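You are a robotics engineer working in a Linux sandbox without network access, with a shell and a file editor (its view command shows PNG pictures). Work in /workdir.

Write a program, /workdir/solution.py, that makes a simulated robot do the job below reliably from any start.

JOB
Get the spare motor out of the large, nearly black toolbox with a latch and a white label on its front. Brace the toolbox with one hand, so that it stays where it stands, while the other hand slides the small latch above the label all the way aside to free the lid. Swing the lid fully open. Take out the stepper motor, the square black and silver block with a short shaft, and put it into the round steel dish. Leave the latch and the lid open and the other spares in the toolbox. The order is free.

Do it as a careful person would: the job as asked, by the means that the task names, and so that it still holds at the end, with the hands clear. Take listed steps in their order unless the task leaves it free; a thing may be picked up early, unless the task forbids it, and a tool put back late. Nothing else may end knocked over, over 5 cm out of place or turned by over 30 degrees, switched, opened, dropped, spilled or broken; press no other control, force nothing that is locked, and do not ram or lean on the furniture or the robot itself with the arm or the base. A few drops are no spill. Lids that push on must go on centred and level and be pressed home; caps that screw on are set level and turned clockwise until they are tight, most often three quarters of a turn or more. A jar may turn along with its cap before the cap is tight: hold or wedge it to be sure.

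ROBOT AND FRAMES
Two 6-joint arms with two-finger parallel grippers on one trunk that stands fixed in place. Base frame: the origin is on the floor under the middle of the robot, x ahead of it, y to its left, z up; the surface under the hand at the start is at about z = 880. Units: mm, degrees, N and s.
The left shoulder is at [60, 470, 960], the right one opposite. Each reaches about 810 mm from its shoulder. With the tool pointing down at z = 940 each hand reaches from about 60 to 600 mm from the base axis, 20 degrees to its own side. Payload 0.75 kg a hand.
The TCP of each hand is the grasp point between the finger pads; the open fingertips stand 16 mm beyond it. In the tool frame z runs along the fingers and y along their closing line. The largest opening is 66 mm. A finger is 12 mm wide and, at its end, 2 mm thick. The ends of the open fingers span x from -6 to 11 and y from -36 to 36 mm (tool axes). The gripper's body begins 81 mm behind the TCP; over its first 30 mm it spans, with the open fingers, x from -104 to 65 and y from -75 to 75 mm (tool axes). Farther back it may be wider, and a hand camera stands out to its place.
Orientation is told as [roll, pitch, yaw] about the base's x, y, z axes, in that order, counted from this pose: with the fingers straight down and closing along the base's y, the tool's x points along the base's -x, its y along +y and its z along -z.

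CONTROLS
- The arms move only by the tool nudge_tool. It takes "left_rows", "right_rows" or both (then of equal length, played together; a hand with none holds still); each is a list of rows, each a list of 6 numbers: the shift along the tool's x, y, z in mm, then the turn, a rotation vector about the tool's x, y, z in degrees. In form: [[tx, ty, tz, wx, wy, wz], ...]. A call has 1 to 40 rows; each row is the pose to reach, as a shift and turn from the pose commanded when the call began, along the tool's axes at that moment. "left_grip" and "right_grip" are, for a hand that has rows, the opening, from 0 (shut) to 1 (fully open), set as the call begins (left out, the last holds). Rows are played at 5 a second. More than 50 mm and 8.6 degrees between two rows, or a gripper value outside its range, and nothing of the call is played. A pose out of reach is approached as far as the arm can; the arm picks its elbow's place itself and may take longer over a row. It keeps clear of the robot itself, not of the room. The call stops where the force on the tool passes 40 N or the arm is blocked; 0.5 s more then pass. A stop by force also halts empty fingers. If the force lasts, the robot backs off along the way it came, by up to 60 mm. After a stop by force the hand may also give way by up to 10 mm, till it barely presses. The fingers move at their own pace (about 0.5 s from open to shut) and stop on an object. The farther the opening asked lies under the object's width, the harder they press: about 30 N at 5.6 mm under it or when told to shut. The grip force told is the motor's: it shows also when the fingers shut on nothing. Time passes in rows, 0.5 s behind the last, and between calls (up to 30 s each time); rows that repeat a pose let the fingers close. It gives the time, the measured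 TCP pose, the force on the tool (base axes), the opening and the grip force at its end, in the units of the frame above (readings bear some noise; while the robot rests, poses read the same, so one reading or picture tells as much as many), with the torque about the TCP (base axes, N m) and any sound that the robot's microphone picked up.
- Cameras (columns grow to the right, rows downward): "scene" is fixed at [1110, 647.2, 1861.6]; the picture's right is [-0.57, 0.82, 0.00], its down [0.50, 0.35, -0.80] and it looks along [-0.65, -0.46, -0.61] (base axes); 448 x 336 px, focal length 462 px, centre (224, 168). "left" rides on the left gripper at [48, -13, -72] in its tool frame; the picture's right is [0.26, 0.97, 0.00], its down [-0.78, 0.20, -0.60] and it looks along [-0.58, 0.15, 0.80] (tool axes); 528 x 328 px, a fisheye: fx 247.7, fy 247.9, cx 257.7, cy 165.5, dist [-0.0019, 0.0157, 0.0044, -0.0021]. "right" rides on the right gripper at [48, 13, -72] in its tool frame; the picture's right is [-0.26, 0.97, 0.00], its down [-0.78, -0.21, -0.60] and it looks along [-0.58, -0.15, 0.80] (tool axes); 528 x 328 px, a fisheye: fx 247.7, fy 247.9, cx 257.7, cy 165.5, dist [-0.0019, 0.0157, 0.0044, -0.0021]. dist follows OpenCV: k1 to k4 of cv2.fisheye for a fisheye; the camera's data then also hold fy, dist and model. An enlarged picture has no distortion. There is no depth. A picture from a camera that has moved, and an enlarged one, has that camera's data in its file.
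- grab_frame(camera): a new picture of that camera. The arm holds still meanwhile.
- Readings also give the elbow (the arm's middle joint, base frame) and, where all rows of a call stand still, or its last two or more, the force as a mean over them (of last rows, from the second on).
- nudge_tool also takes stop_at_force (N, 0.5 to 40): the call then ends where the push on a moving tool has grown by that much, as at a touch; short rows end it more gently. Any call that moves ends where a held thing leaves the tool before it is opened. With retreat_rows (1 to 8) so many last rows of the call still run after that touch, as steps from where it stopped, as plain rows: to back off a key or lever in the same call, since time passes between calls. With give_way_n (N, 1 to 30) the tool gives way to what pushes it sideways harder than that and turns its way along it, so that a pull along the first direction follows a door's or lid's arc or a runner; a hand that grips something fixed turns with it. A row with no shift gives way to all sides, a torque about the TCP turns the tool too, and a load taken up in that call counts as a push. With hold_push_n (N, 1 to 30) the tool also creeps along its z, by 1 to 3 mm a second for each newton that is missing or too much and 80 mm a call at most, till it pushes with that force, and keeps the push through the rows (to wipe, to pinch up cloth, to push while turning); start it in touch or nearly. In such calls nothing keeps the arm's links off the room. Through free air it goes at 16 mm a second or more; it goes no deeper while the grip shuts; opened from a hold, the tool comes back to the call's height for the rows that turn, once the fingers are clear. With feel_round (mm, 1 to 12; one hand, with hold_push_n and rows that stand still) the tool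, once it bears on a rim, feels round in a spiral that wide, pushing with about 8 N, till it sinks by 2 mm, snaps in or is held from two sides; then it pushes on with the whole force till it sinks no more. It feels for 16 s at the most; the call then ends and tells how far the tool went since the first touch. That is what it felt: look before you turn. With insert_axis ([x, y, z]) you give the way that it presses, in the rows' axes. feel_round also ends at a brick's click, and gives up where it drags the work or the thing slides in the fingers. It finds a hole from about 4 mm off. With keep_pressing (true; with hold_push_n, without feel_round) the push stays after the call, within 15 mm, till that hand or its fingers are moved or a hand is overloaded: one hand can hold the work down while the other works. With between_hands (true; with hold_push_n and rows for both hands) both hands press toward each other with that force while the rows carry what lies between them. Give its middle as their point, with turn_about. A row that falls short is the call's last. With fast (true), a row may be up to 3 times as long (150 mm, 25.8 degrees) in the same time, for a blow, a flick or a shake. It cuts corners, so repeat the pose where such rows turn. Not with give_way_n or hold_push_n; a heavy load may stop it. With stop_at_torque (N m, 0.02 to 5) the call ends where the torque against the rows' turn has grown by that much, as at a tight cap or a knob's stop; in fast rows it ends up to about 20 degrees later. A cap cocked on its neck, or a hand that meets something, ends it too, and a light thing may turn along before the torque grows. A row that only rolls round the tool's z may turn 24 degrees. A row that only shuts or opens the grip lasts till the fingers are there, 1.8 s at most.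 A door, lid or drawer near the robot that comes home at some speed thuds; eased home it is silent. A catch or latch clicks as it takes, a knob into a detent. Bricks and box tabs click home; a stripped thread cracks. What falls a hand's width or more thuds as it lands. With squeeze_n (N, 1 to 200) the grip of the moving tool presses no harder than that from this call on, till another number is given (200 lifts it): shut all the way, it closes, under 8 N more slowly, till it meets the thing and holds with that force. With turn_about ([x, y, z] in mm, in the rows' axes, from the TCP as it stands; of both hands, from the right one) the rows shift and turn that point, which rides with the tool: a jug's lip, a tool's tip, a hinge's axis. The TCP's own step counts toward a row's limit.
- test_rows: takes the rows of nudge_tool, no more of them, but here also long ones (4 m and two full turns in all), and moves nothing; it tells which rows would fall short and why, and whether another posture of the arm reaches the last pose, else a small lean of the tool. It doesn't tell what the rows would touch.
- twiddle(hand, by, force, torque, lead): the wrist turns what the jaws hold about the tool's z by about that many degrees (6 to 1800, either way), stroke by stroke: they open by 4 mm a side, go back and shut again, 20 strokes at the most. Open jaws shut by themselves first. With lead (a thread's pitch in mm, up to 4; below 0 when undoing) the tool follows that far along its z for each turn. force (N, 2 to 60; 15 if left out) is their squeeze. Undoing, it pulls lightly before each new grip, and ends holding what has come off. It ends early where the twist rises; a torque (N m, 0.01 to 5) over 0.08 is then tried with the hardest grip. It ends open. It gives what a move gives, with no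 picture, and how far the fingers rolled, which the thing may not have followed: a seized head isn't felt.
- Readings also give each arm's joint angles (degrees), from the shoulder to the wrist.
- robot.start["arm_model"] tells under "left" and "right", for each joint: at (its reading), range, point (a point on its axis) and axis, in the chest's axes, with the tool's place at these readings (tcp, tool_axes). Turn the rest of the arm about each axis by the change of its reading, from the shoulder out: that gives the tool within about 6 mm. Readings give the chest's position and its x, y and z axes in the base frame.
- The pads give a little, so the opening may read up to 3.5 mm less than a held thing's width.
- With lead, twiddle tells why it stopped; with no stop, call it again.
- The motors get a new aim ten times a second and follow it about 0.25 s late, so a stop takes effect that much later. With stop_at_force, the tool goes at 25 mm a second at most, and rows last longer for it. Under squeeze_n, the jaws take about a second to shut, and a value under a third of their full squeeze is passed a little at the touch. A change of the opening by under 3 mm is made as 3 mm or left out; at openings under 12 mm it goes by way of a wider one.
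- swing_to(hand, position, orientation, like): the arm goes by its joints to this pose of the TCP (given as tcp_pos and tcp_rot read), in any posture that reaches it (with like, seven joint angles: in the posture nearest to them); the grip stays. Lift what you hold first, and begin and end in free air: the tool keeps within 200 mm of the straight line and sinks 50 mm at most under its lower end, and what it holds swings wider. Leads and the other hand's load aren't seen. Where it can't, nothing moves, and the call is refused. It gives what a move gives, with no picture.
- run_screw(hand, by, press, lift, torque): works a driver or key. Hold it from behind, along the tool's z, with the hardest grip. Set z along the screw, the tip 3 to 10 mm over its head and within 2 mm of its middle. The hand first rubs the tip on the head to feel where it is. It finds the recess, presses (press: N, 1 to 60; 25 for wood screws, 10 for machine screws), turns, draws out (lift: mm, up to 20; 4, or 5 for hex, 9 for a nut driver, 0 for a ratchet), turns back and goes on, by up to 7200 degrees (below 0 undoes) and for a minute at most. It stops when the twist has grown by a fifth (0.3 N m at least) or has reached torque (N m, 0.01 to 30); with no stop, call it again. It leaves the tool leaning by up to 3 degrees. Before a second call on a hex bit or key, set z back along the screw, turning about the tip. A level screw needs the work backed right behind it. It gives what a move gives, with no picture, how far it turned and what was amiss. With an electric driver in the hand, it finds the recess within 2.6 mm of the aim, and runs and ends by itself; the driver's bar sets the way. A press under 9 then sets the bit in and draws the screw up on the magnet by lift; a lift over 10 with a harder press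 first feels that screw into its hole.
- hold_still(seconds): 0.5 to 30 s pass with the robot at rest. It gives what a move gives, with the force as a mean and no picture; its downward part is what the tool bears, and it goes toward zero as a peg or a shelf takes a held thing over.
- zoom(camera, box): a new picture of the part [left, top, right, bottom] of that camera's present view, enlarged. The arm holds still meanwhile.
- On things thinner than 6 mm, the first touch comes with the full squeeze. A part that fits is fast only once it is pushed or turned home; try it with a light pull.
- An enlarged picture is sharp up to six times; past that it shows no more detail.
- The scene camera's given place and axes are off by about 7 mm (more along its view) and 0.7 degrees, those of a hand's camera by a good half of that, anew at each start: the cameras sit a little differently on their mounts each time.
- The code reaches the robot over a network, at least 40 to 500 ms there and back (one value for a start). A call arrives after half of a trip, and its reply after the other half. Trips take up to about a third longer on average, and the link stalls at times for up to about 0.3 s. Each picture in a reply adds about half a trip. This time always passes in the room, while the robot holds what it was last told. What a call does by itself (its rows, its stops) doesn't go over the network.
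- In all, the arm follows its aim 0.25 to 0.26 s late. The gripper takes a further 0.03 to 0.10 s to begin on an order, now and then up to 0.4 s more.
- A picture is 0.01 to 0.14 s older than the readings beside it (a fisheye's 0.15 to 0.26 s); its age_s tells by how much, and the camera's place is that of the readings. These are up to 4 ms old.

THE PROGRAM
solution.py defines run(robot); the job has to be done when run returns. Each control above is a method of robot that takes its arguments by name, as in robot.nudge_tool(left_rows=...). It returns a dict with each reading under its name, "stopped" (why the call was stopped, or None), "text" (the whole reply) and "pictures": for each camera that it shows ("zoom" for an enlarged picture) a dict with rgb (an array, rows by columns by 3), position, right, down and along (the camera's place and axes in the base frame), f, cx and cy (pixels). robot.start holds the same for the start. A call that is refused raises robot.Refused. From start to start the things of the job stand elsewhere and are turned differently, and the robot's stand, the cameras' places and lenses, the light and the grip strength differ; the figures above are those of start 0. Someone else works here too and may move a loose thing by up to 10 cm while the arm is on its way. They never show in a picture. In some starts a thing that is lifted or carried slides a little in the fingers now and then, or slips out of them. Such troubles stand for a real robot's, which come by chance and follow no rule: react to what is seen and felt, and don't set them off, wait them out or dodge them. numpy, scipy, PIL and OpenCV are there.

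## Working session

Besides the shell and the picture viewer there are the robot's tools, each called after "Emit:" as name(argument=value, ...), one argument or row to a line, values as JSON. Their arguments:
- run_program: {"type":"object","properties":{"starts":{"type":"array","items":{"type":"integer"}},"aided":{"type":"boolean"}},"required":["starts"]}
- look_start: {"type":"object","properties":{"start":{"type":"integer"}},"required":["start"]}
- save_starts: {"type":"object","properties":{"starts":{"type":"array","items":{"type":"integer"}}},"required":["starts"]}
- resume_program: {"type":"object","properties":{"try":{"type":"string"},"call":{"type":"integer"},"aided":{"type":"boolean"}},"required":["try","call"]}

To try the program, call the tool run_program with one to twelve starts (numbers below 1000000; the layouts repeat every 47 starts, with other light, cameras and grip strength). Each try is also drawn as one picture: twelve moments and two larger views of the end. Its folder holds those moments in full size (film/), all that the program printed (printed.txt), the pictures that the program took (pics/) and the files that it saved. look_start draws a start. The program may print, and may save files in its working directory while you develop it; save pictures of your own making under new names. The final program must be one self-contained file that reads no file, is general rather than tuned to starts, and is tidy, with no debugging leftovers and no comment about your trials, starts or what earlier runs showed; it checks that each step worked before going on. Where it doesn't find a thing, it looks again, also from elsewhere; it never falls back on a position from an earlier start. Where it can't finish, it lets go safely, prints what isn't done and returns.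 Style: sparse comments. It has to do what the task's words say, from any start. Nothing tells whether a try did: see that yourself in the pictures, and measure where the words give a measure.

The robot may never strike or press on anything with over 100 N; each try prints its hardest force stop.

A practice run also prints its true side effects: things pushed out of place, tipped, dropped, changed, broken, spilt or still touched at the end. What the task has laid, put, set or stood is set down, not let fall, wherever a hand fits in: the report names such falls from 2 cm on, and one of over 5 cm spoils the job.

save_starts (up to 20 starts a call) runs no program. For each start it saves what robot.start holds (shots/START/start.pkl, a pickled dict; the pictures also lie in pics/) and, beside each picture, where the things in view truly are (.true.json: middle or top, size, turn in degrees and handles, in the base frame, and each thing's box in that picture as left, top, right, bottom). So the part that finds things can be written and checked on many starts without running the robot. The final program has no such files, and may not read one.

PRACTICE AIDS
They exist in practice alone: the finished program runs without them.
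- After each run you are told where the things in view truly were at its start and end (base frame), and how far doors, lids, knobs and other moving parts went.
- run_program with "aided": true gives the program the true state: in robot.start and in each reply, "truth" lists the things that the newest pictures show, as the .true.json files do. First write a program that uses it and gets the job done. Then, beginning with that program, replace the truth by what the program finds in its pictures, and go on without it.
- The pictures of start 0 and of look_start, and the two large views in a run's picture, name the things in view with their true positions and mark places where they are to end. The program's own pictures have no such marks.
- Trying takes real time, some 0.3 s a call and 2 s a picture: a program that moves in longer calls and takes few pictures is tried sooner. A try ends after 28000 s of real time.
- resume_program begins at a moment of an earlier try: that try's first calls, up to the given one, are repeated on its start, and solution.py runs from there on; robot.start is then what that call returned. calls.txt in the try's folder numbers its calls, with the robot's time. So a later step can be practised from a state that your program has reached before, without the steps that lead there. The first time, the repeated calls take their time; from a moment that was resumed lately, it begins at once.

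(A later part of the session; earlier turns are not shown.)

```bash
cd /workdir && cat src/d_hand.py src/e_things.py src/f_motor.py
```

```text
# ---------------------------------------------------------------- hands

TIP_X, TIP_Z = 3.75, 16.0
TIP = np.array([TIP_X, 0, TIP_Z])
HAND_PARTS = (((-22, -75, -103), (22, 75, -72)), ((-32, -75, -101), (32, 75, -88)), ((-110, -25, -140), (-35, 25, -96)),
              ((38, -23, -92), (65, 23, -72)), ((-35, -35, -215), (35, 35, -103)))
LINK_RADIUS = 40.0
PARKED = np.array([0, -19, 91, 0, 109, 0.0])


def finger_section(back, side, opening=OPEN):
    """Corners of a finger's cross-section, so far behind its tip."""
    low, high = -1.3 - 0.339 * back, 8.8 + 0.205 * back + 0.4 * min(max(back - 50, 0), 20)
    inner, outer = opening / 2 + 0.09 * back, opening / 2 + min(1.6 + 0.424 * back, 27)
    return np.array([[x, side * y, TIP_Z - back] for x, y in ((low, inner), (high, inner), (high, outer), (low, outer))])


def finger_outline():
    parts = []
    for side in (-1, 1):
        tip, base = finger_section(0, side), finger_section(24, side)
        parts += [edge(tip[0], base[0], -X, 14), edge(tip[0], tip[1], Z, 10), edge(tip[2], base[2], X, 14)]
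    return np.concatenate(parts)


def finger_hulls(opening):
    return [np.r_[finger_section(a, side, opening), finger_section(b, side, opening)]
            for side in (-1, 1) for a, b in ((0, 50), (50, 70), (70, 80))]


@functools.lru_cache(None)
def hand_points(opening):
    points = [finger_section(back, side, opening) for side in (-1, 1) for back in range(0, 89, 4)]
    for low, high in HAND_PARTS:
        lattice = grid(*(np.linspace(a, b, int((b - a) / 18) + 2) for a, b in zip(low, high)))
        points.append(lattice[((lattice == low) | (lattice == high)).any(1)])
    return np.concatenate(points)


class Hand(Arm):
    """An arm with its gripper's shape and its camera."""

    def __init__(self, robot, name):
        super().__init__(robot, name)
        self.lens = robot.start["pictures"][name]
        self.camera = self.mount = inv(self.reading) @ camera_pose(self.lens)
        self.calibrated, self.cargo = False, np.zeros((0, 3))
        free = np.zeros(self.lens["rgb"].shape[:2], np.uint8)
        free[1:-1, 20:-20] = 255
        for hull in finger_hulls(OPEN):
            between = np.concatenate([a + t * (hull - a) for a in hull for t in (0, 0.5)])
            cv2.fillConvexPoly(free, cv2.convexHull(pixel(self.lens, apply(inv(self.camera), between)).astype(np.int32)), 0)
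        self.field = cv2.distanceTransform(free, cv2.DIST_L2, 3)

    def blocks(self, q=None):
        """The arm as obstacles."""
        elbow, wrist, T = self.links(self.q if q is None else q)
        T, r = self.as_true(T), LINK_RADIUS
        reach = self.opening / 2
        parts = [block(T, low, high) for low, high in HAND_PARTS]
        parts += [block(T, (-14, -reach - 16, -20), (16, reach + 16, 16)), block(T, (-28, -reach - 27, -72), (31, reach + 27, -20))]
        for a, b in ((self.shoulder, elbow), (elbow, wrist)):
            along = unit(b - a)
            across = unit(np.cross(along, Z + 1e-3 * X))
            parts.append(block(pose(np.column_stack([along, across, np.cross(along, across)]), a), (-r, -r, -r), (310 + r, r, r)))
        return parts

    def clearance(self, q, obstacles, opening=None, behind=None):
        """Least distance from the obstacles and the table of the arm and its cargo, or of what lies behind the tips."""
        elbow, wrist, T = self.links(q)
        points = np.r_[hand_points(round(self.opening if opening is None else opening)), self.cargo]
        points = apply(self.as_true(T), points if behind is None else points[points[:, 2] < TIP_Z - behind])
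        spine = elbow + np.linspace(0, 1, 9)[:, None] * (wrist - elbow)
        points, radius = np.r_[points, spine], np.r_[np.zeros(len(points)), np.full(len(spine), LINK_RADIUS)]
        return (np.minimum(distances(points, obstacles), points[:, 2] - TABLE) - radius).min()

    def room(self, poses, obstacles, opening=None, behind=None):
        return min(self.clearance(self.posture(T), obstacles, opening, behind) for T in poses)

    def swing(self, a, b, pace):
        """Joint positions from a to b, eased at both ends."""
        far = sum(gap(self.fk(a + t * (b - a)), self.fk(a + (t + 0.25) * (b - a)))[0] for t in (0, 0.25, 0.5, 0.75))
        n = int(1.5 * max(far, 6 * np.abs(b - a).max()) / pace) + 2
        return [a + (b - a) * t * t * (3 - 2 * t) for t in np.arange(1, n + 1) / n]

    def routes(self, start, goal):
        """Lists of postures to go by: none, raised ones, the parked one, and last some drawn by lot."""
        up, lot = np.array([0, -1, 0.25, 0, 0, 0]), np.random.default_rng(0)
        for a, b in sorted(itertools.product((0, 12, 25, 45), repeat=2), key=sum):
            yield [start + a * up] * (a > 0) + [goal + b * up] * (b > 0)
        for a in (12, 25):
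            yield [start + a * up, PARKED, goal + a * up]
        for _ in range(25):
            yield [np.clip(q + lot.uniform((-15, -45, -15, 0, -20, 0), (15, 0, 25, 0, 20, 0)), JOINT_LOW + 20, JOINT_HIGH - 5) for q in (start, goal)]

    def travel(self, goal, obstacles, pace=40.0):
        """Go to a posture through free air. Near its ends, a path need only have about as much room as they have."""
        ends = [(self.clearance(q, obstacles), self.fk(q)[:3, 3]) for q in (self.q, goal)]
        best, to_beat = None, 10
        for k, route in enumerate(self.routes(self.q, goal)):
            stops = [self.q, *route, goal]
            path = [q for a, b in zip(stops, stops[1:]) for q in self.swing(a, b, pace)]
            rooms, tips = np.array([self.clearance(q, obstacles) for q in path]), np.array([self.fk(q)[:3, 3] for q in path])
            needed = np.min([room - 2 + 0.2 * np.linalg.norm(tips - tip, axis=1) for room, tip in ends], 0)
            room = (rooms + np.maximum(0, 18 - needed))[rooms < needed].min(initial=50)
            if room > to_beat:
                best, to_beat = path, room + 4
            if to_beat > (48 if k < 17 else 22):
                break
        if best is None:
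            raise NoWay(f"the {self.name} hand finds no free way")
        self.drive(best)

    def hide_from(self, view):
        for frame, half in self.blocks():
            points = apply(inv(frame), corners(-half, half))
            if (apply(inv(view.camera), points)[:, 2] > 20).all():
                view.hide(points)

    def sees(self, tool, points):
        """How far inside the camera's free field, in pixels, the points lie with the tool at this pose."""
        uv = pixel(self.lens, apply(inv(tool @ self.camera), points))
        u, v = np.clip(uv, 0, np.array(self.field.shape[::-1]) - 1).astype(int).T
        return self.field[v, u].min(0)

    def look(self, points, margin=0.15, hide=True):
        """An enlarged picture of these points."""
        uv = pixel(self.lens, apply(inv(self.tool @ self.camera), points))
        size = np.array(self.lens["rgb"].shape[1::-1])
        middle, half = (uv.max(0) + uv.min(0)) / 2, np.maximum(np.ptp(uv, axis=0) * (0.5 + margin), 44)
        low = np.clip(middle - half, 0, size - 88)
        high = np.clip(middle + half, low + 88, size)
        reply = self.robot.zoom(camera=self.name, box=[float(v) for v in (*low, *high)])
        picture = reply["pictures"]["zoom"]
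        self.reading = camera_pose(picture) @ inv(self.mount)
        self.q = self.ik(self.reading, self.q)
        view = View(picture, self.tool @ self.camera)
        for hull in (finger_hulls(self.width) + [self.cargo] * bool(len(self.cargo))) * hide:
            view.hide(apply(self.tool, hull), 3 + view.f / 150)
        if DEBUG: keep(self, view, reply)
        return view

    def look_around(self):
        return self.look(apply(self.tool @ self.camera, [[-200, -70, 100], [200, 70, 100]]), 0)

    def calibrate(self):
        """Find where the camera sits on its mount from the open fingertips, seen against the table."""
        outline = finger_outline()
        view = self.look(apply(self.tool, outline[:, 0]), 0.2, hide=False)
        view.camera = self.camera
        uv, normal = view.normals(outline)
        guesses = grid(range(-10, 11), range(-10, 11), range(-10, 11, 2)) @ self.camera[:3, :3].T
        uv = view.project(outline[::2, 0] - guesses[:, None])
        step = view.sample(view.tone, uv + 4 * normal[::2]) - view.sample(view.tone, uv - 4 * normal[::2])
        start = np.r_[guesses[np.clip(step, -0.3, 0.6).sum(1).argmax()], 0, 0, 0]
        x, _, good = fit_edges(view, lambda x: moved(self.camera @ inv(nudged(self.camera, x)), outline),
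                               start, [5, 5, 5, 0.1, 0.1, 0.1], (8, 4, 2), 0.3)
        if DEBUG: print('calib', self.name, x[:3].round(1), good.reshape(2, -1).mean(1))
        if good.reshape(2, -1).mean(1).min() > 0.85:
            self.camera, self.calibrated = nudged(self.camera, x), True


# ---------------------------------------------------------------- the toolbox (x along it, front toward -y)

BODY = ((-115, -63, 0), (115, 67, 88))
LID = ((-115, -63, 88), (115, 67, 105))
LID_OUTLINE = ((-115, -63, 88), (115, 67, 98))
WALLS = (((-115, -63, 0), (-112, 67, 88)), ((112, -63, 0), (115, 67, 88)), ((-115, -63, 0), (115, -60, 88)),
         ((-115, 64, 0), (115, 67, 88)), ((-7, -63, 0), (-3, 67, 66)))
FLOOR = 3.0
FITTINGS = ((-86, -78, 73), (37, -63, 96))
HINGE = np.array([0, 69.6, 88])
LABEL = np.array([[-35, -63.2, 53.6], [35, -63.2, 53.6], [35, -63.2, 33.6], [-35, -63.2, 33.6]])
RIDGE_HALF, LATCH_TRAVEL, LID_OPEN = 2.2, 26.0, 96.0
BENCH = grid(np.arange(180, 760, 12), np.arange(-450, 560, 12), [TABLE])
BACKDROP = [block(pose(), low, (1200, y, z)) for low, y, z in  # the printer's open door, the printer, low clutter
            (((650, -900, TABLE), -285, 1260), ((780, -900, TABLE), 100, 1300), ((715, -900, TABLE), 700, 945))]
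REVERSED = flat_pose(0, 4, 180, 0)


def near(T, reach, step=12):
    offsets = grid(np.arange(-reach, reach + 1, step), np.arange(-reach, reach + 1, step), [0])
    return (*T[:2, 3], TABLE) + offsets[np.linalg.norm(offsets, axis=1) <= reach + step / 2]


def lid_pose(angle):
    return placed(turn(-angle * X), HINGE, HINGE)


def box_edges(lid, spacing):
    return np.r_[cuboid_edges(*BODY, spacing), moved(lid_pose(lid), cuboid_edges(*LID_OUTLINE, spacing))]


def box_corners(lid):
    return np.r_[corners(*BODY), apply(lid_pose(lid), corners(*LID))]


def silhouette(view, box, lid):
    edges = box_edges(lid, 9)
    solids = [block(np.eye(4), *BODY), block(lid_pose(lid), *LID_OUTLINE)]
    return edges[~blocked(apply(inv(box), view.camera[:3, 3]), edges[:, 0] + 1.5 * edges[:, 2], solids)]


def search_box(view, lid, places, yaws):
    """The likeliest poses of a dark shape like the toolbox, best first."""
    tone = view.against_wood[0]
    unlike = np.maximum(view.woody, ramp(tone, -0.3, 0))
    edges = box_edges(lid, 55) if lid else cuboid_edges(BODY[0], LID_OUTLINE[1], 45)
    core = grid(np.linspace(-90, 90, 5), (-38, 0, 42), (30, 70))
    places = places[view.at(unlike, places + 50 * Z, 0) < 0.8]
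    found = []
    for yaw in yaws * bool(len(places)):
        R = turn(yaw * Z)
        inside, outside, middle = (view.at(unlike, places[:, None] + points @ R.T, unseen) for points, unseen in
                                   ((edges[:, 0] - 11 * edges[:, 2], 0.1), (edges[:, 0] + 13 * edges[:, 2], 0), (core, 0.2)))
        score = (outside * (1 - inside)).mean(1) - 0.8 * inside.mean(1) - 0.5 * middle.mean(1)
        found += [(score[k], flat_pose(*places[k, :2], yaw)) for k in np.argsort(-score)[:3]]
    best = []
    for _, box in sorted(found, key=lambda item: -item[0]):
        if all(gap(box, other)[0] > 40 or abs(wrap(yaw_of(box) - yaw_of(other), 180)) > 25 for other in best):
            best.append(box)
    return best[:3]


def fit_box(view, box, lid):
    """Fit the toolbox's outline. Gives the share of the outline that is seen and fits, and the pose."""
    middle = pose(p=(0, 0, 60))
    start, x, scale = box @ middle, np.zeros(6), view.scale(box[:3, 3])
    for reaches in ((28, 20), (14, 9), (6, 4)):
        edges = moved(inv(middle), silhouette(view, nudged(start, x) @ inv(middle), lid))
        x, shown, good = fit_edges(view, lambda x: moved(nudged(start, x), edges), x, [40, 40, 20, 1.2, 1.2, 10],
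                                   scale * np.array(reaches), 0.18, max(1.5, 3 * scale), "glow")
    return share(shown, good), nudged(start, x) @ inv(middle)


def box_evidence(view, box, lid):
    """How much of the outline lies on a step from dark to bright, less what has wood on its inside."""
    edges = moved(box, silhouette(view, box, lid))
    good = on_steps(view, edges, 0.18, max(1.5, 3 * view.scale(box[:3, 3])), "glow")[1]
    return good.sum() - 2 * view.at(view.woody, edges[:, 0] - 7 * edges[:, 2], 0).sum()


def fit_body(view, box, lid, pivot):
    """Fit the outline of the open toolbox's body, given the true height of a point in it."""
    start, x, scale = pose(box[:3, :3], pivot), np.zeros(6), view.scale(pivot)
    solids, edges = [block(box, *BODY), block(box @ lid_pose(lid), *LID)], moved(box, cuboid_edges(*BODY, 4))
    clear = [~blocked(view.camera[:3, 3], edges[:, 0] + d * edges[:, 2], solids) for d in (1.5, 7)]
    edges = moved(inv(start), edges[clear[0] & clear[1]])
    x, shown, good = fit_edges(view, lambda x: moved(nudged(start, x), edges), x, [12, 12, 0.05, 0.12, 0.12, 4],
                               scale * np.array([13, 9, 5, 3, 2]), 0.18, max(1.5, 1.5 * scale), "glow")
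    return good.sum() / (shown.sum() + 8), nudged(start, x) @ inv(start) @ box


def find_box(view, lid, places, yaws):
    fits = [fit_box(view, box, lid) for box in search_box(view, lid, places, list(yaws))]
    return max(fits, key=lambda fit: fit[0], default=(0.0, None))


def levelled(view, seen):
    """A thing's pose on the table, with the camera turned so that the thing stands level."""
    seen = placed(turn(np.degrees(np.cross(seen[:3, 2], Z))), view.camera[:3, 3], view.camera[:3, 3]) @ seen
    return flat_pose(*seen[:2, 3], yaw_of(seen))


def label_evidence(view, box):
    """Above zero where the label is seen in its place, below where it should be and is not."""
    middle = apply(box, LABEL.mean(0))
    on, beside = (view.at(view.tone, apply(box, grid(xs, [-63], (40, 44, 48))), np.nan)
                  for xs in (np.arange(-24, 25, 8), (-85, -70, -55, 55, 70, 85)))
    if unit(view.camera[:3, 3] - middle) @ -box[:3, 1] < 0.25 or np.isnan(on).mean() > 0.3 or np.isnan(beside).mean() > 0.6:
        return 0.0
    return np.nanpercentile(on, 70) - np.nanmedian(beside) - 0.55


def find_label(view, box):
    """The toolbox's pose as its label shows it, or None."""
    want = view.project(apply(box, LABEL))
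    area = cv2.contourArea(want.astype(np.float32))
    low, high = np.percentile(view.tone, [10, 99.5])
    quads = []
    for level in (0.3, 0.45, 0.6, 0.75, 0.88):
        bright = ((view.tone > low + level * (high - low)) & (view.hidden == 0)).astype(np.uint8)
        for contour in cv2.findContours(bright, cv2.RETR_LIST, cv2.CHAIN_APPROX_SIMPLE)[0]:
            hull = cv2.convexHull(contour)
            if len(hull) >= 4 and 0.4 * area < cv2.contourArea(contour) < 2.5 * area:
                quad = cv2.approxPolyN(hull, 4).reshape(-1, 2).astype(float)
                quads += [np.roll(q, k, 0) for q in (quad, quad[::-1]) for k in range(4) if len(q) == 4]
    quads.sort(key=lambda q: np.abs(q - q.mean(0) - want + want.mean(0)).mean())
    middle = LABEL.mean(0)
    label, shape = box @ pose(p=middle), LABEL - middle
    edges = outline(shape, (24, 12, 24, 12))
    starts = [least_squares(lambda x: np.r_[(view.project(apply(nudged(label, x), shape)) - quad).ravel(), x[3:] / 3], np.zeros(6)).x
              for quad in quads[:4]]
    for x, reaches in [(x, (6, 3, 2)) for x in starts] + [(np.zeros(6), (24, 12, 6, 3, 2))]:
        x, shown, good = fit_edges(view, lambda x: moved(nudged(label, x), edges), x, [200, 200, 200, 8, 8, 8], reaches, 0.25)
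        if good.sum() > 0.88 * shown.sum() and min(side.sum() for side in np.split(good, (24, 36, 60))) >= 3:
            return nudged(label, x) @ pose(p=-middle)
    return None


def latch_scores(view, box, offsets):
    def at(image, points):
        return view.at(image, apply(box, offsets[:, None, None] * X + points), np.nan)

    score = 0
    for x, y, low, high in ((-11, -73.5, 74, 94), (11, -73.5, 74, 94), (-11, -69.5, 78, 91), (-2.2, -73.5, 76, 90), (-2.2, -78.5, 76, 90),
                            (2.2, -78.5, 76, 90)):
        line = grid([x], [y], np.arange(low, high))
        aside = 1.5 * X / np.linalg.norm(np.diff(view.project(apply(box, [line[0], line[0] + X])), axis=0))
        score += np.minimum(np.abs(np.nan_to_num(at(view.tone, line + aside) - at(view.tone, line - aside)).mean(1)), 0.2)
    for z in (73, 94.5):
        line = grid(np.arange(-10, 11), [-73.5], [z])
        score += np.minimum(np.abs(np.nan_to_num(at(view.tone, line + 1.5 * Z) - at(view.tone, line - 1.5 * Z))), 0.25).mean(1)
    face = at(view.tone / 2 - 2 * view.warmth, np.r_[grid(np.arange(-10, 11), [-73.5], np.arange(75, 96, 2)), grid([-11], [-72, -71], np.arange(75, 95))])
    return score + np.nan_to_num(np.clip(face - np.nanmedian(face), -0.3, 0.3)).mean(1)


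def latch_offset(view, box):
    """How far the latch stands aside, from the edges of its paler, bluer plate and of its thumb ridge."""
    offsets = np.arange(-2, LATCH_TRAVEL + 3, 0.25)
    return offsets[latch_scores(view, box, offsets).argmax()]


# ---------------------------------------------------------------- the dish

DISH_RADIUS, DISH_HEIGHT, DISH_FLOOR = 75.0, 42.0, 11.0


def search_rim(view, place):
    """The place near this one where the dish's rim meets the most contrast."""
    spots, rim = np.concatenate([near(pose(p=place), 30, 3) + dz * Z for dz in (-11, 0, 11)]), circle(DISH_RADIUS, DISH_HEIGHT, 48)
    aside = max(2.5, 1.5 / view.scale(place)) * rim[:, 2]
    tone, warmth = (view.at(image, spots[:, None] + rim[:, 0] + aside, np.nan) - view.at(image, spots[:, None] + rim[:, 0] - aside, np.nan)
                    for image in (view.tone, view.warmth))
    return spots[np.nan_to_num(np.clip(np.abs(tone) + 2 * warmth, 0, 0.4), nan=0.15).mean(1).argmax()]


def find_dish(view, places):
    """A grey round thing with the dish's rim. Gives the share of the rim that fits, and the dish's place."""
    tone, warmth = view.against_wood
    steel = ramp(-warmth, 0.06, 0.22) * ramp(tone, -1.0, -0.6)
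    inside = np.concatenate([circle(r, DISH_HEIGHT, n)[:, 0] for r, n in ((20, 6), (42, 12), (62, 18))])
    around = circle(DISH_RADIUS + 17, DISH_HEIGHT, 24)[:, 0]
    score = view.at(steel, places[:, None] + inside, 0.3).mean(1) - view.at(steel, places[:, None] + around, 0.2).mean(1)
    rim, fits = circle(DISH_RADIUS - 0.5, DISH_HEIGHT, 72), [(0.0, None)]
    for _ in range(4):
        place = places[score.argmax()]
        if score.max() < 0.22:
            break
        score[np.linalg.norm(places - place, axis=1) < 45] = 0
        scale = view.scale(place)
        for start, reaches in ((pose(p=place), (14, 8, 4, 2)), (pose(p=search_rim(view, place)), (6, 4, 2))):
            x, shown, good = fit_edges(view, lambda x: moved(nudged(start, x), rim), np.zeros(6), [40, 40, 6, 1, 1, 0.1],
                                       scale * np.array(reaches), 0.08, max(1.5, 2.5 * scale), "relief")
            fits.append((share(shown, good), nudged(start, x)))
    return max(fits, key=lambda fit: fit[0])


# ---------------------------------------------------------------- the motor (origin in its face, z along its shaft)

MOTOR = ((-17.5, -17.5, -36), (17.5, 17.5, 0))
MOTOR_BLACK = ((-17, -17, -35.8), (17, 17, -7))
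MOTOR_HULL = np.r_[corners(*MOTOR), [[0, 0, 22]]]
MOTOR_MIDDLE = np.array([0, 0, -18.0])


def face_edges(count):
    return np.concatenate([moved(pose(turn(a * Z)), edge((17.7, -15, 0), (17.7, 15, 0), -X, count)) for a in (0, 90, 180, 270)])


def peaks(scores, places, yaws, period, count):
    """Poses at the highest of the scores by yaw and place, kept apart."""
    for _ in range(count):
        i, k = np.unravel_index(scores.argmax(), scores.shape)
        yield pose(turn(yaws[i] * Z), places[k])
        far = np.linalg.norm(places - places[k], axis=1)
        scores -= 0.15 * (far < 14) + 9 * np.outer(np.abs(wrap(yaws - yaws[i], period)) < 14, far < 5)


def search_face(view, places):
    """The likeliest poses of the motor's silver face at these places."""
    shine, edges, yaws, scores = np.log(view.silver + 12), face_edges(5), np.arange(0, 90, 9), []
    for yaw in yaws:
        inside, outside = (view.at(shine, places[:, None] + (edges[:, 0] + d * edges[:, 2]) @ turn(yaw * Z).T, np.nan) for d in (3, -3))
        sides = np.nan_to_num(np.clip(inside - outside, -0.3, 0.6), nan=0.15).reshape(-1, 4, 5).mean(2)
        scores.append(sides.mean(1) + sides.min(1))
    return list(peaks(np.array(scores), places, yaws, 90, 10))


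def fit_face(view, face):
    edges, scale = face_edges(16), view.scale(face[:3, 3])
    x, shown, good = fit_edges(view, lambda x: moved(nudged(face, x), edges), np.zeros(6), [12, 12, 12, 1.0, 1.0, 8],
                               scale * np.array([4, 2.5, 1.2, 0.8]), 0.15, max(1.5, 0.5 * scale), "silver")
    face = nudged(face, x)
    tones = view.at(view.light, apply(face, np.r_[0.55 * edges[:, 0], 0.8 * edges[:, 0]]), -1)
    return share(shown, good) * ramp(np.percentile(tones[tones >= min(tones.max(), 0)], 80), 25, 55), face


def tilt_of(motor):
    return math.degrees(math.acos(np.clip(motor[2, 2], -1, 1)))


def lying(motor):
    return tilt_of(motor) > 15


def leaning(motor):
    return lying(motor) and abs(tilt_of(motor) - 90) > 6


def resting(middle, yaw, tilt):
    """The motor's pose, tipped so far from upright, with its middle here."""
    return placed(turn(yaw * Z) @ turn(tilt * X), MOTOR_MIDDLE, middle)


def black_outlines(view, motor):
    """Two outlines of a lying motor's black part: all of it, and its upper side alone, as the others may mirror the table."""
    eye, edges = apply(inv(motor), view.camera[:3, 3]), cuboid_edges(*MOTOR_BLACK, 3)
    capped, upper = edges[:, 0, 2] == MOTOR_BLACK[1][2], edges[:, 0, 1] == MOTOR_BLACK[1][1]
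    beside = edges[:, 0] + 1.5 * edges[:, 2]
    shown, outer = ~blocked(eye, beside, [block(np.eye(4), *MOTOR)], 1), ~blocked(eye, beside, [block(np.eye(4), *MOTOR_BLACK)])
    edges[capped, 2] = Z
    return edges[shown & (capped | outer)], edges[upper] * [[1, 1, 1], [1, 1, 1], [1, 0, 1]]


def fit_side(view, motor, edges):
    """Fit an outline of a lying motor; the fit counts for less without the silver cap at its end."""
    middle, scale, slack = pose(p=MOTOR_MIDDLE), view.scale(motor[:3, 3]), 12 if leaning(motor) else 0.5
    start, edges = motor @ middle, moved(inv(middle), edges)
    x, shown, good = fit_edges(view, lambda x: moved(nudged(start, x), edges), np.zeros(6), [15, 15, 4, slack, slack, 8],
                               scale * np.array([9, 5, 2.5, 1.5]), 0.18, max(1.5, 1.2 * scale))
    motor = nudged(start, x) @ inv(middle)
    cap, black, behind = (np.log(np.median(view.at(view.silver, apply(motor, grid(range(-12, 13, 3), [17], [z])), 0)) + 12)
                          for z in (-3.5, -20, -39.5))
    return share(shown, good) * (0.6 + 0.4 * ramp(cap - behind, 0, 0.15)) * ramp(cap - black, 0.1, 0.4), motor


def dark_patches(view, middles):
    """The places where a small dark block best stands out from a bright ground."""
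    dark = ramp(-view.against_wood[0], 0.45, 0.9)
    inside, around = (view.at(dark, middles[:, None] + circle(r, 17, 16)[:, 0], unseen).mean(1) for r, unseen in ((12, 0), (32, 0.3)))
    return [spot[:3, 3] for spot in peaks((inside - around)[None], middles, np.zeros(1), 360, 4)]


def middle_height(tilt):
    return 18 * (abs(math.cos(math.radians(tilt))) + math.sin(math.radians(tilt)))


def find_standing(view, floors, expected):
    """The motor upright at one of these places. Gives the share of its face's outline that fits, and its pose."""
    return max((fit_face(view, face) for face in search_face(view, floors + 36 * Z) + expected), key=lambda fit: fit[0])


def find_lying(view, floors, yaws, tilt):
    motors = [resting(middle, yaw, tilt) for middle in dark_patches(view, floors + middle_height(tilt) * Z) for yaw in yaws]
    return max((fit_side(view, motor, edges) for motor in motors for edges in black_outlines(view, motor)), key=lambda fit: fit[0])
```

```bash
cd /workdir && sed -n 1,300p src/g_job.py
```

```text
# ---------------------------------------------------------------- the bench

BOX_LOOKOUTS = ((250, 270, 45), (200, 340, 30), (250, 230, 62), (330, 330, 50))  # camera x, y to its own side, azimuth
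DISH_LOOKOUTS = ((220, 340, 0), (200, 230, 30), (330, 330, 50))


def tight(room, least, ample):
    return math.inf if room < least else 4 * max(0.0, (ample - room) / (ample - least)) ** 2


def least_costly(options, extra):
    """Of (cost, plan) pairs, the one whose cost and further cost, dearer to reckon, sum least."""
    best = (math.inf, None)
    for cost, plan in sorted(options, key=lambda option: option[0]):
        if cost >= best[0]:
            break
        best = min(best, (cost + extra(plan), plan), key=lambda option: option[0])
    return best


class Bench:
    """Both hands, and what is known of the things before them."""

    def __init__(self, robot):
        self.robot = robot
        self.hands = self.right, self.left = Hand(robot, "right"), Hand(robot, "left")
        self.right.partner, self.left.partner = self.left, self.right
        self.box = self.dish = self.table_edge = self.spots = None
        self.lid, self.label, self.setbacks, self.views = 0.0, 0.0, 0, []
        self.chance = np.random.default_rng(0)
        self.retreat = None

    def box_blocks(self, hollow=False):
        if self.box is None:
            return []
        return [*(block(self.box, *part) for part in (*(WALLS if hollow else [BODY]), FITTINGS)), block(self.box @ lid_pose(self.lid), *LID)]

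    def dish_blocks(self, hollow=False):
        if self.dish is None:
            return []
        r = DISH_RADIUS
        if hollow:
            return [block(self.dish @ pose(turn(a * Z)), (r - 8, -20, 0), (r, 20, DISH_HEIGHT)) for a in range(0, 360, 30)]
        return [block(self.dish @ pose(turn(a * Z)), (-r, -r / 2, 0), (r, r / 2, DISH_HEIGHT)) for a in (0, 45, 90, 135)]

    def around(self):
        return BACKDROP + self.dish_blocks()

    def obstacles(self, hand):
        return self.box_blocks() + self.around() + hand.partner.blocks()

    def shaken(self, options):
        """After setbacks the costs are shaken, so that another way gets its turn."""
        return [(cost + 0.7 * max(0, self.setbacks - 1) * self.chance.random(), plan) for cost, plan in options]

    def cheapest(self, options, extra, what):
        cost, plan = least_costly(self.shaken(options), extra)
        if DEBUG: print('plan', what, round(cost, 1))
        if plan is None:
            raise NoWay(f"found no way {what}")
        return plan

    def go(self, hand, target, opening=OPEN, pace=40.0):
        if not len(hand.cargo):
            hand.opening = opening
        goal = hand.posture(target)
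        if goal is None:
            raise NoWay(f"the {hand.name} hand cannot reach")
        hand.travel(goal, self.obstacles(hand), pace)

    def withdraw(self):
        """Take a hand that is close to things out again, by the way noted for it."""
        if self.retreat:
            hand, poses = self.retreat
            self.retreat = None
            hand.move(*poses, pace=8, load=0)

    def park(self, hand):
        if not len(hand.cargo):
            hand.opening = OPEN
        if np.abs(hand.q - PARKED).max() > 5:
            hand.travel(PARKED, self.obstacles(hand))

    def look(self, hand, points, margin):
        view = hand.look(points, margin)
        hand.partner.hide_from(view)
        return view

    def scene_view(self):
        reply = self.robot.grab_frame(camera="scene")
        view = View(reply["pictures"]["scene"], camera_pose(reply["pictures"]["scene"]))
        for hand in self.hands:
            hand.hide_from(view)
        if DEBUG: keep(None, view, reply)
        return view

    def anchor(self, hand, view, known, seen):
        """Take the hand's true pose from where it sees a thing whose pose is known."""
        tool = known @ inv(seen) @ hand.tool
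        far, angle = gap(tool, hand.reading)
        if DEBUG: print('  anchor', hand.name, (tool - hand.tool)[:3, 3].round(1), rotvec(tool[:3, :3] @ hand.tool[:3, :3].T).round(1), round(far), round(angle))
        if far > 60 or angle > 14:
            raise Lost("a thing is no longer where it was")
        hand.locate(tool)
        view.camera = hand.tool @ hand.camera

    def fix_on_outline(self, hand, least=0.5):
        view = self.look(hand, apply(self.box, box_corners(self.lid)), 0.25)
        quality, seen = find_box(view, self.lid, near(self.box, 60, 10), yaw_of(self.box) + np.arange(-12, 13, 4))
        if DEBUG: print('  outline', round(quality, 2))
        if quality < least:
            raise Lost("the toolbox is not where it was")
        self.anchor(hand, view, self.box, seen)
        return view

    def fix_from_around(self, hand):
        """A side that is seen edge-on mirrors the table, so a poor fit of the outline is tried again from nearby."""
        start, back = hand.tool, -heading(hand.bearing(self.box[:3, 3]))
        aside = np.cross(Z, back)
        for shift in (50 * back + 20 * Z, 70 * Z + 20 * back, *(80 * k * aside + 30 * (back + Z) for k in (1, -1))):
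            with contextlib.suppress(Lost):
                return self.fix_on_outline(hand, 0.6)
            with contextlib.suppress(NoWay):
                self.go(hand, shifted(start, shift))
        return self.fix_on_outline(hand)

    def calibrate(self, hand):
        for change in (0, 22, -22):
            if not hand.calibrated:
                if change:
                    hand.travel(PARKED + (change, 0, 0, 0, 0, 0), self.obstacles(hand))
                hand.calibrate()

    # ---- finding the toolbox and the dish

    def look_out(self, x, y, azimuth):
        for hand in self.hands:
            hand.locate(hand.reading)
            self.go(hand, placed(aimed(azimuth * hand.side, 62), hand.camera[:3, 3], (x, 30 - y * hand.side, 1300)))
        views = [(hand.look_around(), hand) for hand in self.hands]
        self.views += [view for view, _ in views]
        return views

    def sight_box(self, view, hand, lids):
        """The toolbox as one camera has it: the view, and for each lid angle the fit's quality, pose and evidence."""
        if self.box is None or lids == [0]:
            places, yaws = BENCH[BENCH[:, 0] > 270], range(0, 180, 8)
        else:
            places, yaws = near(self.box, 150), yaw_of(self.box) + np.arange(-40, 41, 8)
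        fits = [find_box(view, lid, places, yaws) for lid in lids]
        quality, box = max(fits, key=lambda fit: fit[0])
        if quality > 0.45 and hand:
            view = self.look(hand, apply(box, box_corners(max(lids))), 0.15)
            fits = [max(fit_box(view, box, lid), find_box(view, lid, near(box, 48), yaw_of(box) + np.arange(-8, 9, 8)),
                        key=lambda fit: fit[0]) for lid in lids]
        if DEBUG: print('  sight', hand and hand.name, [round(float(v[0]), 2) for v in fits], [round(box_evidence(view, v[1], l)) for v, l in zip(fits, lids) if v[0]], box is not None and (box[:3, 3].round().tolist(), round(yaw_of(box))))
        return view, {lid: (quality, box, box_evidence(view, box, lid) if quality else 0) for lid, (quality, box) in zip(lids, fits)}

    def settle_box(self, sightings, lids):
        lid = max(lids, key=lambda lid: sum(max(fits[lid][2], 0) for _, fits in sightings) + {0: 25, LID_OPEN: 45}.get(lid, 0))
        quality, best, _ = max((fits[lid] for _, fits in sightings), key=lambda fit: fit[0])
        if quality < 0.62:
            return False
        boxes, weights, label = [], [], 0.0
        for view, fits in sightings:
            quality, box, _ = fits[lid]
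            if quality > 0.58 and gap(box, best)[0] < 80 and abs(wrap(yaw_of(box) - yaw_of(best), 180)) < 15:
                box = box if box[:3, 0] @ best[:3, 0] > 0 else box @ REVERSED
                label += label_evidence(view, box) - label_evidence(view, box @ REVERSED)
                boxes.append(levelled(view, box))
                weights.append(quality - 0.5)
        box = boxes[0]
        for k in range(1, len(boxes)):
            box = blend(box, boxes[k], weights[k] / sum(weights[:k + 1]))
        if DEBUG: print('  label', round(label, 1), len(boxes), 'lid', lid)
        self.box, self.lid, self.label = box @ REVERSED if lids == [0] and label < 0 else box, lid, abs(label)
        return True

    def find_front(self):
        """Face a long side of the toolbox, to tell by the label whether it is the front."""
        eyes = [((x / 120) ** 2 + ((abs(y) - 260) / 60) ** 2, apply(self.box, (x, y, 270)))
                for x, y in grid((-120, 0, 120), (-260, -200, 200, 260))]
        points = np.r_[corners(*BODY), grid(np.arange(-85, 86, 34), (-63, 67), [44])]
        view = self.fix_from_around(self.take_viewpoint(apply(self.box, points), eyes)[0])
        label = label_evidence(view, self.box) - label_evidence(view, self.box @ REVERSED)
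        if DEBUG: print('  front', round(label, 2))
        if abs(label) < 0.25:
            raise Lost("did not find the toolbox's label")
        self.box = self.box if label > 0 else self.box @ REVERSED

    def sight_dish(self, view, hand):
        quality, dish = find_dish(view, BENCH[distances(BENCH, self.box_blocks()) > 45])
        if quality > 0.3 and hand:
            view = self.look(hand, apply(dish, circle(DISH_RADIUS, DISH_HEIGHT, 8)[:, 0]), 0.5)
            view.hide(apply(self.box, corners(BODY[0], LID[1])))
            quality, dish = find_dish(view, near(dish, 40, 6))
        if DEBUG: print('  dish', hand and hand.name, round(quality, 2), dish is not None and dish[:3, 3].round())
        return quality, dish

    def settle_dish(self, sightings, least):
        quality, dish = max(sightings, key=lambda fit: fit[0])
        if quality > least:
            self.dish = flat_pose(*np.mean([d[:2, 3] for q, d in sightings if q > least - 0.1 and gap(d, dish)[0] < 70], 0), 0)
        return quality > least

    def settle_edge(self):
        """Where the table begins in front of the robot."""
        xs, ys = np.arange(150, 330, 5), np.arange(-300, 400, 10)
        shares = [view.at(view.woody, grid(xs, ys, [TABLE]), 0).reshape(len(xs), -1).mean(1) for view in self.views]
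        self.table_edge = np.median([xs[np.argmax(share >= 0.5 * share.max())] for share in shares])

    def survey(self, lids):
        """Find the toolbox, with its lid at one of these angles, and the dish. Any but the first angle is checked from all lookouts."""
        self.views, self.spots, sightings = [], None, []
        for k, lookout in enumerate(np.roll(BOX_LOOKOUTS, -(self.setbacks // 3), 0)):
            views = self.look_out(*lookout)
            sightings += [self.sight_box(view, hand, lids) for view, hand in views]
            found = self.settle_box(sightings, lids)
            if k == 0 and not (found and self.lid == lids[0]):
                sightings.append(self.sight_box(self.scene_view(), None, lids))
                found = self.settle_box(sightings, lids)
            if found and self.lid == lids[0]:
                break
        if not found:
            raise Failed("did not find the toolbox")
        dishes = [self.sight_dish(view, hand) for view, hand in views]
        for lookout in DISH_LOOKOUTS:
            if self.settle_dish(dishes, 0.68):
                break
            dishes += [self.sight_dish(view, hand) for view, hand in self.look_out(*lookout)]
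        else:
            if not self.settle_dish(dishes + [self.sight_dish(self.scene_view(), None)], 0.5):
                raise Failed("did not find the dish")
        self.settle_edge()
        if lids == [0] and self.label < 0.45 + 0.3 * self.setbacks:
            self.find_front()

    def take_viewpoint(self, points, eyes):
        """Bring a hand to where these points show, and give it and its pose; eyes are (cost, place of the camera)."""
        options = []
        for hand, (cost, eye) in itertools.product(self.hands, eyes):
            for aside, dip, roll in itertools.product((-40, 0, 40), (30, 45, 60, 75, 90), range(-135, 136, 45)):
                T = placed(aimed(hand.bearing(eye) + aside, dip, roll), hand.camera[:3, 3], eye)
                effort = hand.effort([T])
                if effort < math.inf:
                    options.append((cost + effort + tight(hand.sees(T, points), 2, 30) + (roll / 150) ** 2 + (aside / 80) ** 2, (hand, T)))
        things = self.box_blocks() + self.around()
        hand, T = self.cheapest(options, lambda plan: tight(plan[0].room([plan[1]], things), 35, 70), "to get a view")
        self.park(hand.partner)
        self.go(hand, T)
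        return hand, T


# ---------------------------------------------------------------- latch and lid

LATCH_LINE = np.array([0, -72.8, 85.0])
BRACE_FORCE, LEAST_COUNTER = 28.0, 3.0
BRACE_STANCES = {(58, 0): 0.6, (66, 0): 0.0, (74, 0): 0.0,  # dip and roll: cost
                 **{(dip, roll): cost for dip, cost in ((12, 3.0), (20, 1.8), (28, 0.8), (32, 0.6), (36, 0.4), (45, 0.2)) for roll in (-90, 90)}}
OVERLOAD = 37.0


def latch_tip(R):
    """The opening and the point of the tool to push the latch with. Fingers that lie along the front are kept close together."""
    opening = OPEN if R[1, 1] < 0.7 else 22.0
    return opening, np.array([-1.3, opening / 2, TIP_Z])


def lowest_tip(R):
    """The opening and the point of the tool to press with: both tips together, or the back of the lower one.
    The fingers' narrow sides are slippery."""
    if abs(R[2, 1]) < 0.1:
        return 0.0, TIP
    return OPEN, TIP - np.sign(R[2, 1]) * (OPEN / 2 + 1) * Y


class Brace:
    """A hand that presses on the lid and meets a push along a direction."""

    def __init__(self, hand, tip, direction):
        self.hand, self.tip, self.direction, self.rest = hand, tip, direction, hand.q
        self.press, self.counter = BRACE_FORCE, LEAST_COUNTER

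    def lean(self, part=1.0):
        """Only the soft joints push back; shoulder and elbow are stiff enough."""
        give = self.hand.give(self.rest, self.tip)
        self.hand.hold(self.rest, -part * (self.press * give @ Z + self.counter * give @ self.direction * (1, 0, 0, 1, 0, 1)))

    def bear_down(self):
        """Press harder in steps, and less hard after a force stop."""
        self.counter = LEAST_COUNTER
        while True:
            try:
                for part in (0.3, 0.6, 1):
                    self.lean(part)
                    self.rest = self.hand.q if part == 0.3 else self.rest
                break
            except Stopped:
```

```bash
cd /workdir && sed -n 301,565p src/g_job.py
```

```text
                self.press -= 2
                if self.press < 12:
                    raise
        if DEBUG: print('   bear', round(self.press), round(self.hand.q[2]), self.hand.force, self.drift().round(1), true_box())
        self.rest = self.hand.q

    def drift(self):
        return apply(self.hand.fk(self.hand.q), self.tip) - apply(self.hand.fk(self.rest), self.tip)

    def holds(self):
        drift = self.drift()
        return drift[2] > -4 and np.linalg.norm(drift) < 14

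    def meet(self, push):
        """An arm that is prone to force stops is moved only for a large change."""
        counter = np.clip(0.4 * push + 0.7 * max(0.0, self.drift() @ self.direction - 0.7) * (push > 0), LEAST_COUNTER, 12)
        if abs(counter - self.counter) > (6 if self.press < BRACE_FORCE or self.hand.q[2] < 45 else 2):
            self.counter = counter
            self.lean()


class Opener(Bench):
    def __init__(self, robot):
        super().__init__(robot)
        self.unlatched, self.lid_tries = False, 0

    def at(self, R, tool_point, box_point):
        return self.box @ placed(R, tool_point, box_point)

    def facing(self, R, box_point, distance, aside=0.0):
        """A pose that has this point of the toolbox in the camera's free field."""
        return self.at(R, np.array([48 - 0.24 * distance, aside, distance - 72]), box_point)

    def fix_on_label(self, hand, margin=0.35):
        view = hand.look(apply(self.box, np.r_[LABEL, corners((-14, -74, 73), (40, -63, 96))]), margin)
        seen = find_label(view, self.box)
        if seen is None:
            raise Lost("the label is not where it was")
        self.anchor(hand, view, self.box, seen)
        return view

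    # ---- latch

    def on_latch(self, R, x, out=0.0):
        return self.at(R, latch_tip(R)[1], LATCH_LINE + (x, -out, 0))

    def latch_poses(self, R):
        slant = max(0.0, R[1, 1])
        close = (150, 45) if latch_tip(R)[0] < OPEN else (145 + 32 * slant, 0)
        return [self.facing(R, (5, -63, 48), 215), self.facing(R, (12 - 9 * slant, -66, 60), *close),
                self.on_latch(R, -24, 6), self.on_latch(R, 27)]

    def brace_poses(self, stance, spot):
        R = aimed(*stance)
        on_lid = [self.at(R, lowest_tip(R)[1], spot + off) for off in (30 * Z - 30 * R[:, 2], 0, -12 * Z)]
        lookout = aimed(stance[0], np.clip(stance[1], 28, 42), stance[2] or -90)
        return [self.facing(lookout, (spot[0] / 3, 0, 70), 280, -140 * np.sign(lookout[2, 1])), *on_lid]

    def brace_options(self, hand):
        options = []
        for x, y in itertools.product((-99, -87, -80, -72, -50, -25, 0, 25, 50, 72, 87, 99), (-42, -32, -22, 0, 25, 46)):
            spot = np.array([x, y, LID[1][2]])
            straight = hand.bearing(apply(self.box, spot)) - yaw_of(self.box)
            overhang = max(0.0, 290 - apply(self.box, spot)[0])
            for aside, (dip, roll) in itertools.product((-32, -16, 0, 16, 32), BRACE_STANCES):
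                stance = (straight + aside, dip, roll)
                cost = (x / 74) ** 6 + ((y + 60) / (24 if x < 0 else 30)) ** 2 + (aside / 45) ** 2 + (overhang / 15) ** 2
                cost += BRACE_STANCES[dip, roll]
                options.append((cost + hand.effort(self.brace_poses(stance, spot)), (stance, spot)))
        return [option for option in options if option[0] < math.inf]

    def plan_brace(self, hand, R, options):
        helper = hand.partner
        busy = self.around() + [b for T in self.latch_poses(R) for b in hand.blocks(hand.posture(T))]

        def crowding(plan):
            poses, opening = self.brace_poses(*plan), lowest_tip(aimed(*plan[0]))[0]
            cost = 0.0
            for T, things, behind, least, ample in ((poses[2], busy, None, 18, 45), (poses[2], self.box_blocks(), 60, 5, 18)):
                cost += tight(helper.room([T], things, opening, behind), least, ample) if cost < math.inf else 0
            return cost + (tight(helper.room(poses[:2], busy, OPEN), 18, 35) if cost < math.inf else 0)

        return least_costly(options, crowding)

    def plan_latch(self):
        braces = {hand: self.shaken(self.brace_options(hand)) for hand in self.hands}
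        floor = {hand: min((cost for cost, _ in braces[hand]), default=math.inf) for hand in self.hands}
        options, chosen, along = [], {}, self.box[:3, 0]
        for hand, azimuth, dip in itertools.product(self.hands, range(36, 87, 7), (12, 18, 25, 31, 37, 44)):
            R = aimed(azimuth, dip)
            cost = hand.effort(self.latch_poses(R)) + ((azimuth - 78) / 20) ** 2 + ((dip - 37) / 14) ** 2
            if cost < math.inf:
                reading = np.linalg.norm(hand.drag(hand.posture(self.on_latch(R, 24)), along) + 10 * along)
                options.append((cost + (max(0.0, reading - 27) / 4) ** 2 + floor[hand.partner], (hand, azimuth, dip)))

        def further(plan):
            hand, R = plan[0], aimed(*plan[1:])
            cost = tight(hand.room(self.latch_poses(R), self.around(), latch_tip(R)[0]), 6, 35)
            if cost == math.inf or len(chosen) >= 8 and any(chosen.values()):
                return math.inf
            more, chosen[plan] = self.plan_brace(hand, R, braces[hand.partner])
            return cost + more - floor[hand.partner]

        plan = self.cheapest(options, further, "to the latch with the toolbox braced")
        return plan[0], aimed(*plan[1:]), *chosen[plan]

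    def push_latch(self, hand, R, brace, offset, deeper):
        """Push the thumb ridge in short steps, harder as needed, until the latch is at its end; the bracing hand pushes back."""
        along, start, tip = self.box[:3, 0], offset - RIDGE_HALF, latch_tip(R)[1]
        hand.move(self.on_latch(R, start - 23, 16))
        hand.settle(self.on_latch(R, start - 21, 6), 2.0, 6)
        for back in (17, 13, 9):
            hand.move(self.on_latch(R, start - back, 5.5), pace=5)
        idle = hand.felt(tip, along)
        hand.move(self.on_latch(R, start - 6, 1 - deeper), pace=2, load=0)
        softness = 1000 * np.radians(hand.give(hand.q, tip) @ along) @ hand.levers(hand.q, tip) @ along
        step = np.clip(1.8 * softness, 1.1, 2.2)
        place, push, sliding, stuck = apply(inv(self.box) @ hand.tool, tip), 0.0, [], 0
        if DEBUG: print('  latch start', place.round(1), round(idle, 1), round(softness, 2))
        for _ in range(70):
            hand.move(self.on_latch(R, place[0] + step, -deeper), pace=20, load=hand.give(hand.q, tip) @ along * (push + 0.3))
            before, place = place, apply(inv(self.box) @ hand.tool, tip)
            push = max(0.1, hand.felt(tip, along) - idle)
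            if not brace.holds() or place[0] < start - 18:
                break
            brace.meet(push)
            if DEBUG: print('   latch %.1f %.1f %.1f F%.1f r%.0f' % (*place, push, np.linalg.norm(hand.force)), 'brace %.1f %.1f %.1f' % tuple(brace.drift() @ self.box[:3, :3]), 'c%.1f p%.0f r%.0f' % (brace.counter, brace.press, np.linalg.norm(brace.hand.force)), true_box())
            stuck = stuck + 1 if place[0] - before[0] < 0.4 * step else 0
            beyond = place[0] - brace.drift() @ along - (LATCH_TRAVEL - RIDGE_HALF)
            if not stuck and beyond > offset + 6 - LATCH_TRAVEL:
                sliding.append(push)
            rise = push - np.median(sliding or [math.inf])
            home = stuck and beyond > -9 and rise > (5 if beyond < -2.5 else 2.5 if stuck == 1 else 1.2)
            home = home or push > 11 and beyond > -1 and rise > 1.4
            if home or beyond > 6 or push > 26 or np.linalg.norm(hand.force) > OVERLOAD:
                break
        for left in (0.6, 0.25):
            hand.move(self.on_latch(R, place[0] - 1), pace=20, load=hand.give(hand.q, tip) @ along * push * left)
            brace.meet(push * left * (left > 0.5))

    def work_latch(self, hand, R, brace):
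        """Push and look in turn, until the latch is seen at its end. After a slip the fingertip is set deeper."""
        offset = deeper = 0.0
        for pushes_left in range(6, -1, -1):
            before, offset = offset, latch_offset(self.fix_on_label(hand), self.box)
            if DEBUG: print('  offset', offset, true_box()); stage('latched')
            if offset > LATCH_TRAVEL - 0.6 or min(before, offset) > LATCH_TRAVEL - 2:
                return
            if not pushes_left:
                raise Failed("the latch is not all the way aside")
            try:
                self.push_latch(hand, R, brace, offset, deeper)
                deeper = min(deeper + 1, 2)
            except Stopped:
                brace.press -= 1
                brace.bear_down()
            x = apply(inv(self.box) @ hand.tool, latch_tip(R)[1])[0]
            hand.move(self.on_latch(R, x - 7, 4), self.on_latch(R, x - 14, 25), pace=6)
            if not brace.holds():
                raise Lost("the bracing hand slipped")
            brace.meet(0.0)
            hand.move(self.latch_poses(R)[1])

    def slide_latch(self):
        hand, R, stance, spot = self.plan_latch()
        helper = hand.partner
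        if DEBUG: stage('latch'); print('latch', hand.name, describe(R), 'brace', np.round(stance), spot)
        far, close = self.latch_poses(R)[:2]
        self.go(helper, self.brace_poses(stance, spot)[0])
        self.go(hand, far, latch_tip(R)[0])
        self.fix_on_label(hand, 0.6)
        self.fix_from_around(helper)
        alike = [(cost, plan) for cost, plan in self.shaken(self.brace_options(helper)) if plan[0][2] == stance[2]]
        stance, spot = self.plan_brace(hand, R, alike)[1] or (stance, spot)
        if DEBUG: print('  brace', np.round(stance), spot)
        _, above, on_lid, _ = self.brace_poses(stance, spot)
        hand.move(close)
        if latch_offset(self.fix_on_label(hand), self.box) < LATCH_TRAVEL - 0.6:
            opening, tip = lowest_tip(aimed(*stance))
            self.go(helper, above, opening, 25)
            try:
                if not helper.touch_down(on_lid, 20):
                    raise Lost("the bracing hand did not meet the lid")
                brace, helper.pressing = Brace(helper, tip, self.box[:3, 0]), True
                brace.bear_down()
                self.work_latch(hand, R, brace)
            finally:
                helper.pressing = False
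                with contextlib.suppress(Stopped):
                    helper.hold(helper.q)
                helper.move(shifted(helper.tool, 12 * (Z - helper.tool[:3, 2])), above, pace=10)
                hand.move(far)
        self.unlatched = True
        self.park(helper)

    # ---- lid

    def under_lid(self, R, angle, lid_point):
        """A pose with the lower fingertip, by its corner nearest to the toolbox, at a point of the lid."""
        tip = np.array([TIP_X + 5 * np.clip(R[1, 0] / 0.15, -1, 1), -np.sign(R[2, 1]) * OPEN / 2, TIP_Z])
        return self.at(R, tip, apply(lid_pose(angle), lid_point))

    def lid_poses(self, R, x):
        aside, label = -np.sign(R[2, 1]) * OPEN / 2, LABEL.mean(0)
        return [self.facing(R, label, 235, 1.6 * aside), self.facing(R, label, 180, 1.2 * aside), self.under_lid(R, 0, (x, -64, 82)),
                *(self.under_lid(R, angle, (x, -45, z)) for angle, z in ((22, 78), (60, 88), (LID_OPEN + 2, 88)))]

    def lip_lookout(self, hand, R, x):
        """Cost and pose of the place nearest to the lip from which the label still shows."""
        lip, things = self.lid_poses(R, x)[2], self.box_blocks() + self.around()
        shifts = grid(range(-30, 91, 10), range(-90, -29, 10), range(-20, 31, 10)) @ self.box[:3, :3].T
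        margins = hand.sees(lip, apply(self.box, outline(LABEL, (5, 2, 5, 2))[:, 0]) - shifts[:, None])
        options = [(np.linalg.norm(shift) / 30 + tight(margin, 8, 26) / 4, shifted(lip, shift)) for shift, margin in zip(shifts, margins)]
        return least_costly(sorted(options, key=lambda option: option[0])[:25],
                            lambda T: math.inf if hand.effort([T]) == math.inf else tight(hand.room([T], things, OPEN), 14, 22) / 4)

    def plan_lid(self):
        options = []
        for hand, azimuth, dip, roll, x in itertools.product(self.hands, range(34, 147, 8), (8, 14, 20, 26), (-90, 90), (-48, -60, -72)):
            R = aimed(azimuth, dip, roll)
            cost = hand.effort(self.lid_poses(R, x)) + ((azimuth - 90) / 30) ** 2 + ((dip - 18) / 10) ** 2 + ((x + 56) / 20) ** 2
            options.append((cost, (hand, R, x)))

        def further(plan):
            cost = tight(plan[0].room(self.lid_poses(*plan[1:])[:3], self.around(), OPEN), 8, 30)
            return cost + (0.4 * min(self.lip_lookout(*plan)[0], 5) if cost < math.inf else 0)

        return self.cheapest(options, further, "to the lid's lip")

    def open_lid(self):
        """Raise the lid by its lip, then reach under it and push it over to its stop."""
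        hand, R, x = self.plan_lid()
        if DEBUG: stage('lid'); print('lid', hand.name, describe(R), x)
        far, close = self.lid_poses(R, x)[:2]
        self.park(hand.partner)
        self.go(hand, far)
        self.fix_on_label(hand, 0.6)
        hand.move(close)
        self.fix_on_label(hand)
        closest = self.lip_lookout(hand, R, x)[1]
        if closest is not None:
            hand.move(closest, pace=10)
            with contextlib.suppress(Lost):
                self.fix_on_label(hand, 0.2)

        def at(angle, y, z):
            return self.under_lid(R, angle, (x, y, z))

        start, under = max(self.lid - 6, 0), -64 + 2 * min(self.lid_tries, 3)
        self.lid_tries += 1
        try:
            hand.move(at(start, -92, 82))
            if start < 20:
                hand.settle(at(start, -73, 82), pace=8)
                hand.settle(at(start, under, 82), pace=4)
                hand.move(*[at(angle, under, 90) for angle in np.arange(start, 25, 2)], pace=4, load=0)
                hand.move(at(24, -66, 76), pace=6)
                start = 22
            hand.move(at(start, -45, 78), pace=6)
            hand.move(*[at(angle, -45, 88) for angle in np.arange(start + 2, 90, 3)], pace=7)
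            hand.move(*[at(angle, -45, 88) for angle in (90, 92, 94, LID_OPEN, LID_OPEN + 2)], pace=3, load=0)
            if DEBUG: print('   lid end', apply(inv(self.box @ lid_pose(96)) @ hand.tool @ inv(at(96, -45, 88)) @ self.box @ lid_pose(96), (x, -45, 88)).round(1))
            self.lid = LID_OPEN
        finally:
            hand.move(shifted(hand.tool, -20 * self.box[:3, 1]), shifted(hand.tool, -70 * self.box[:3, 1]), pace=10)
```

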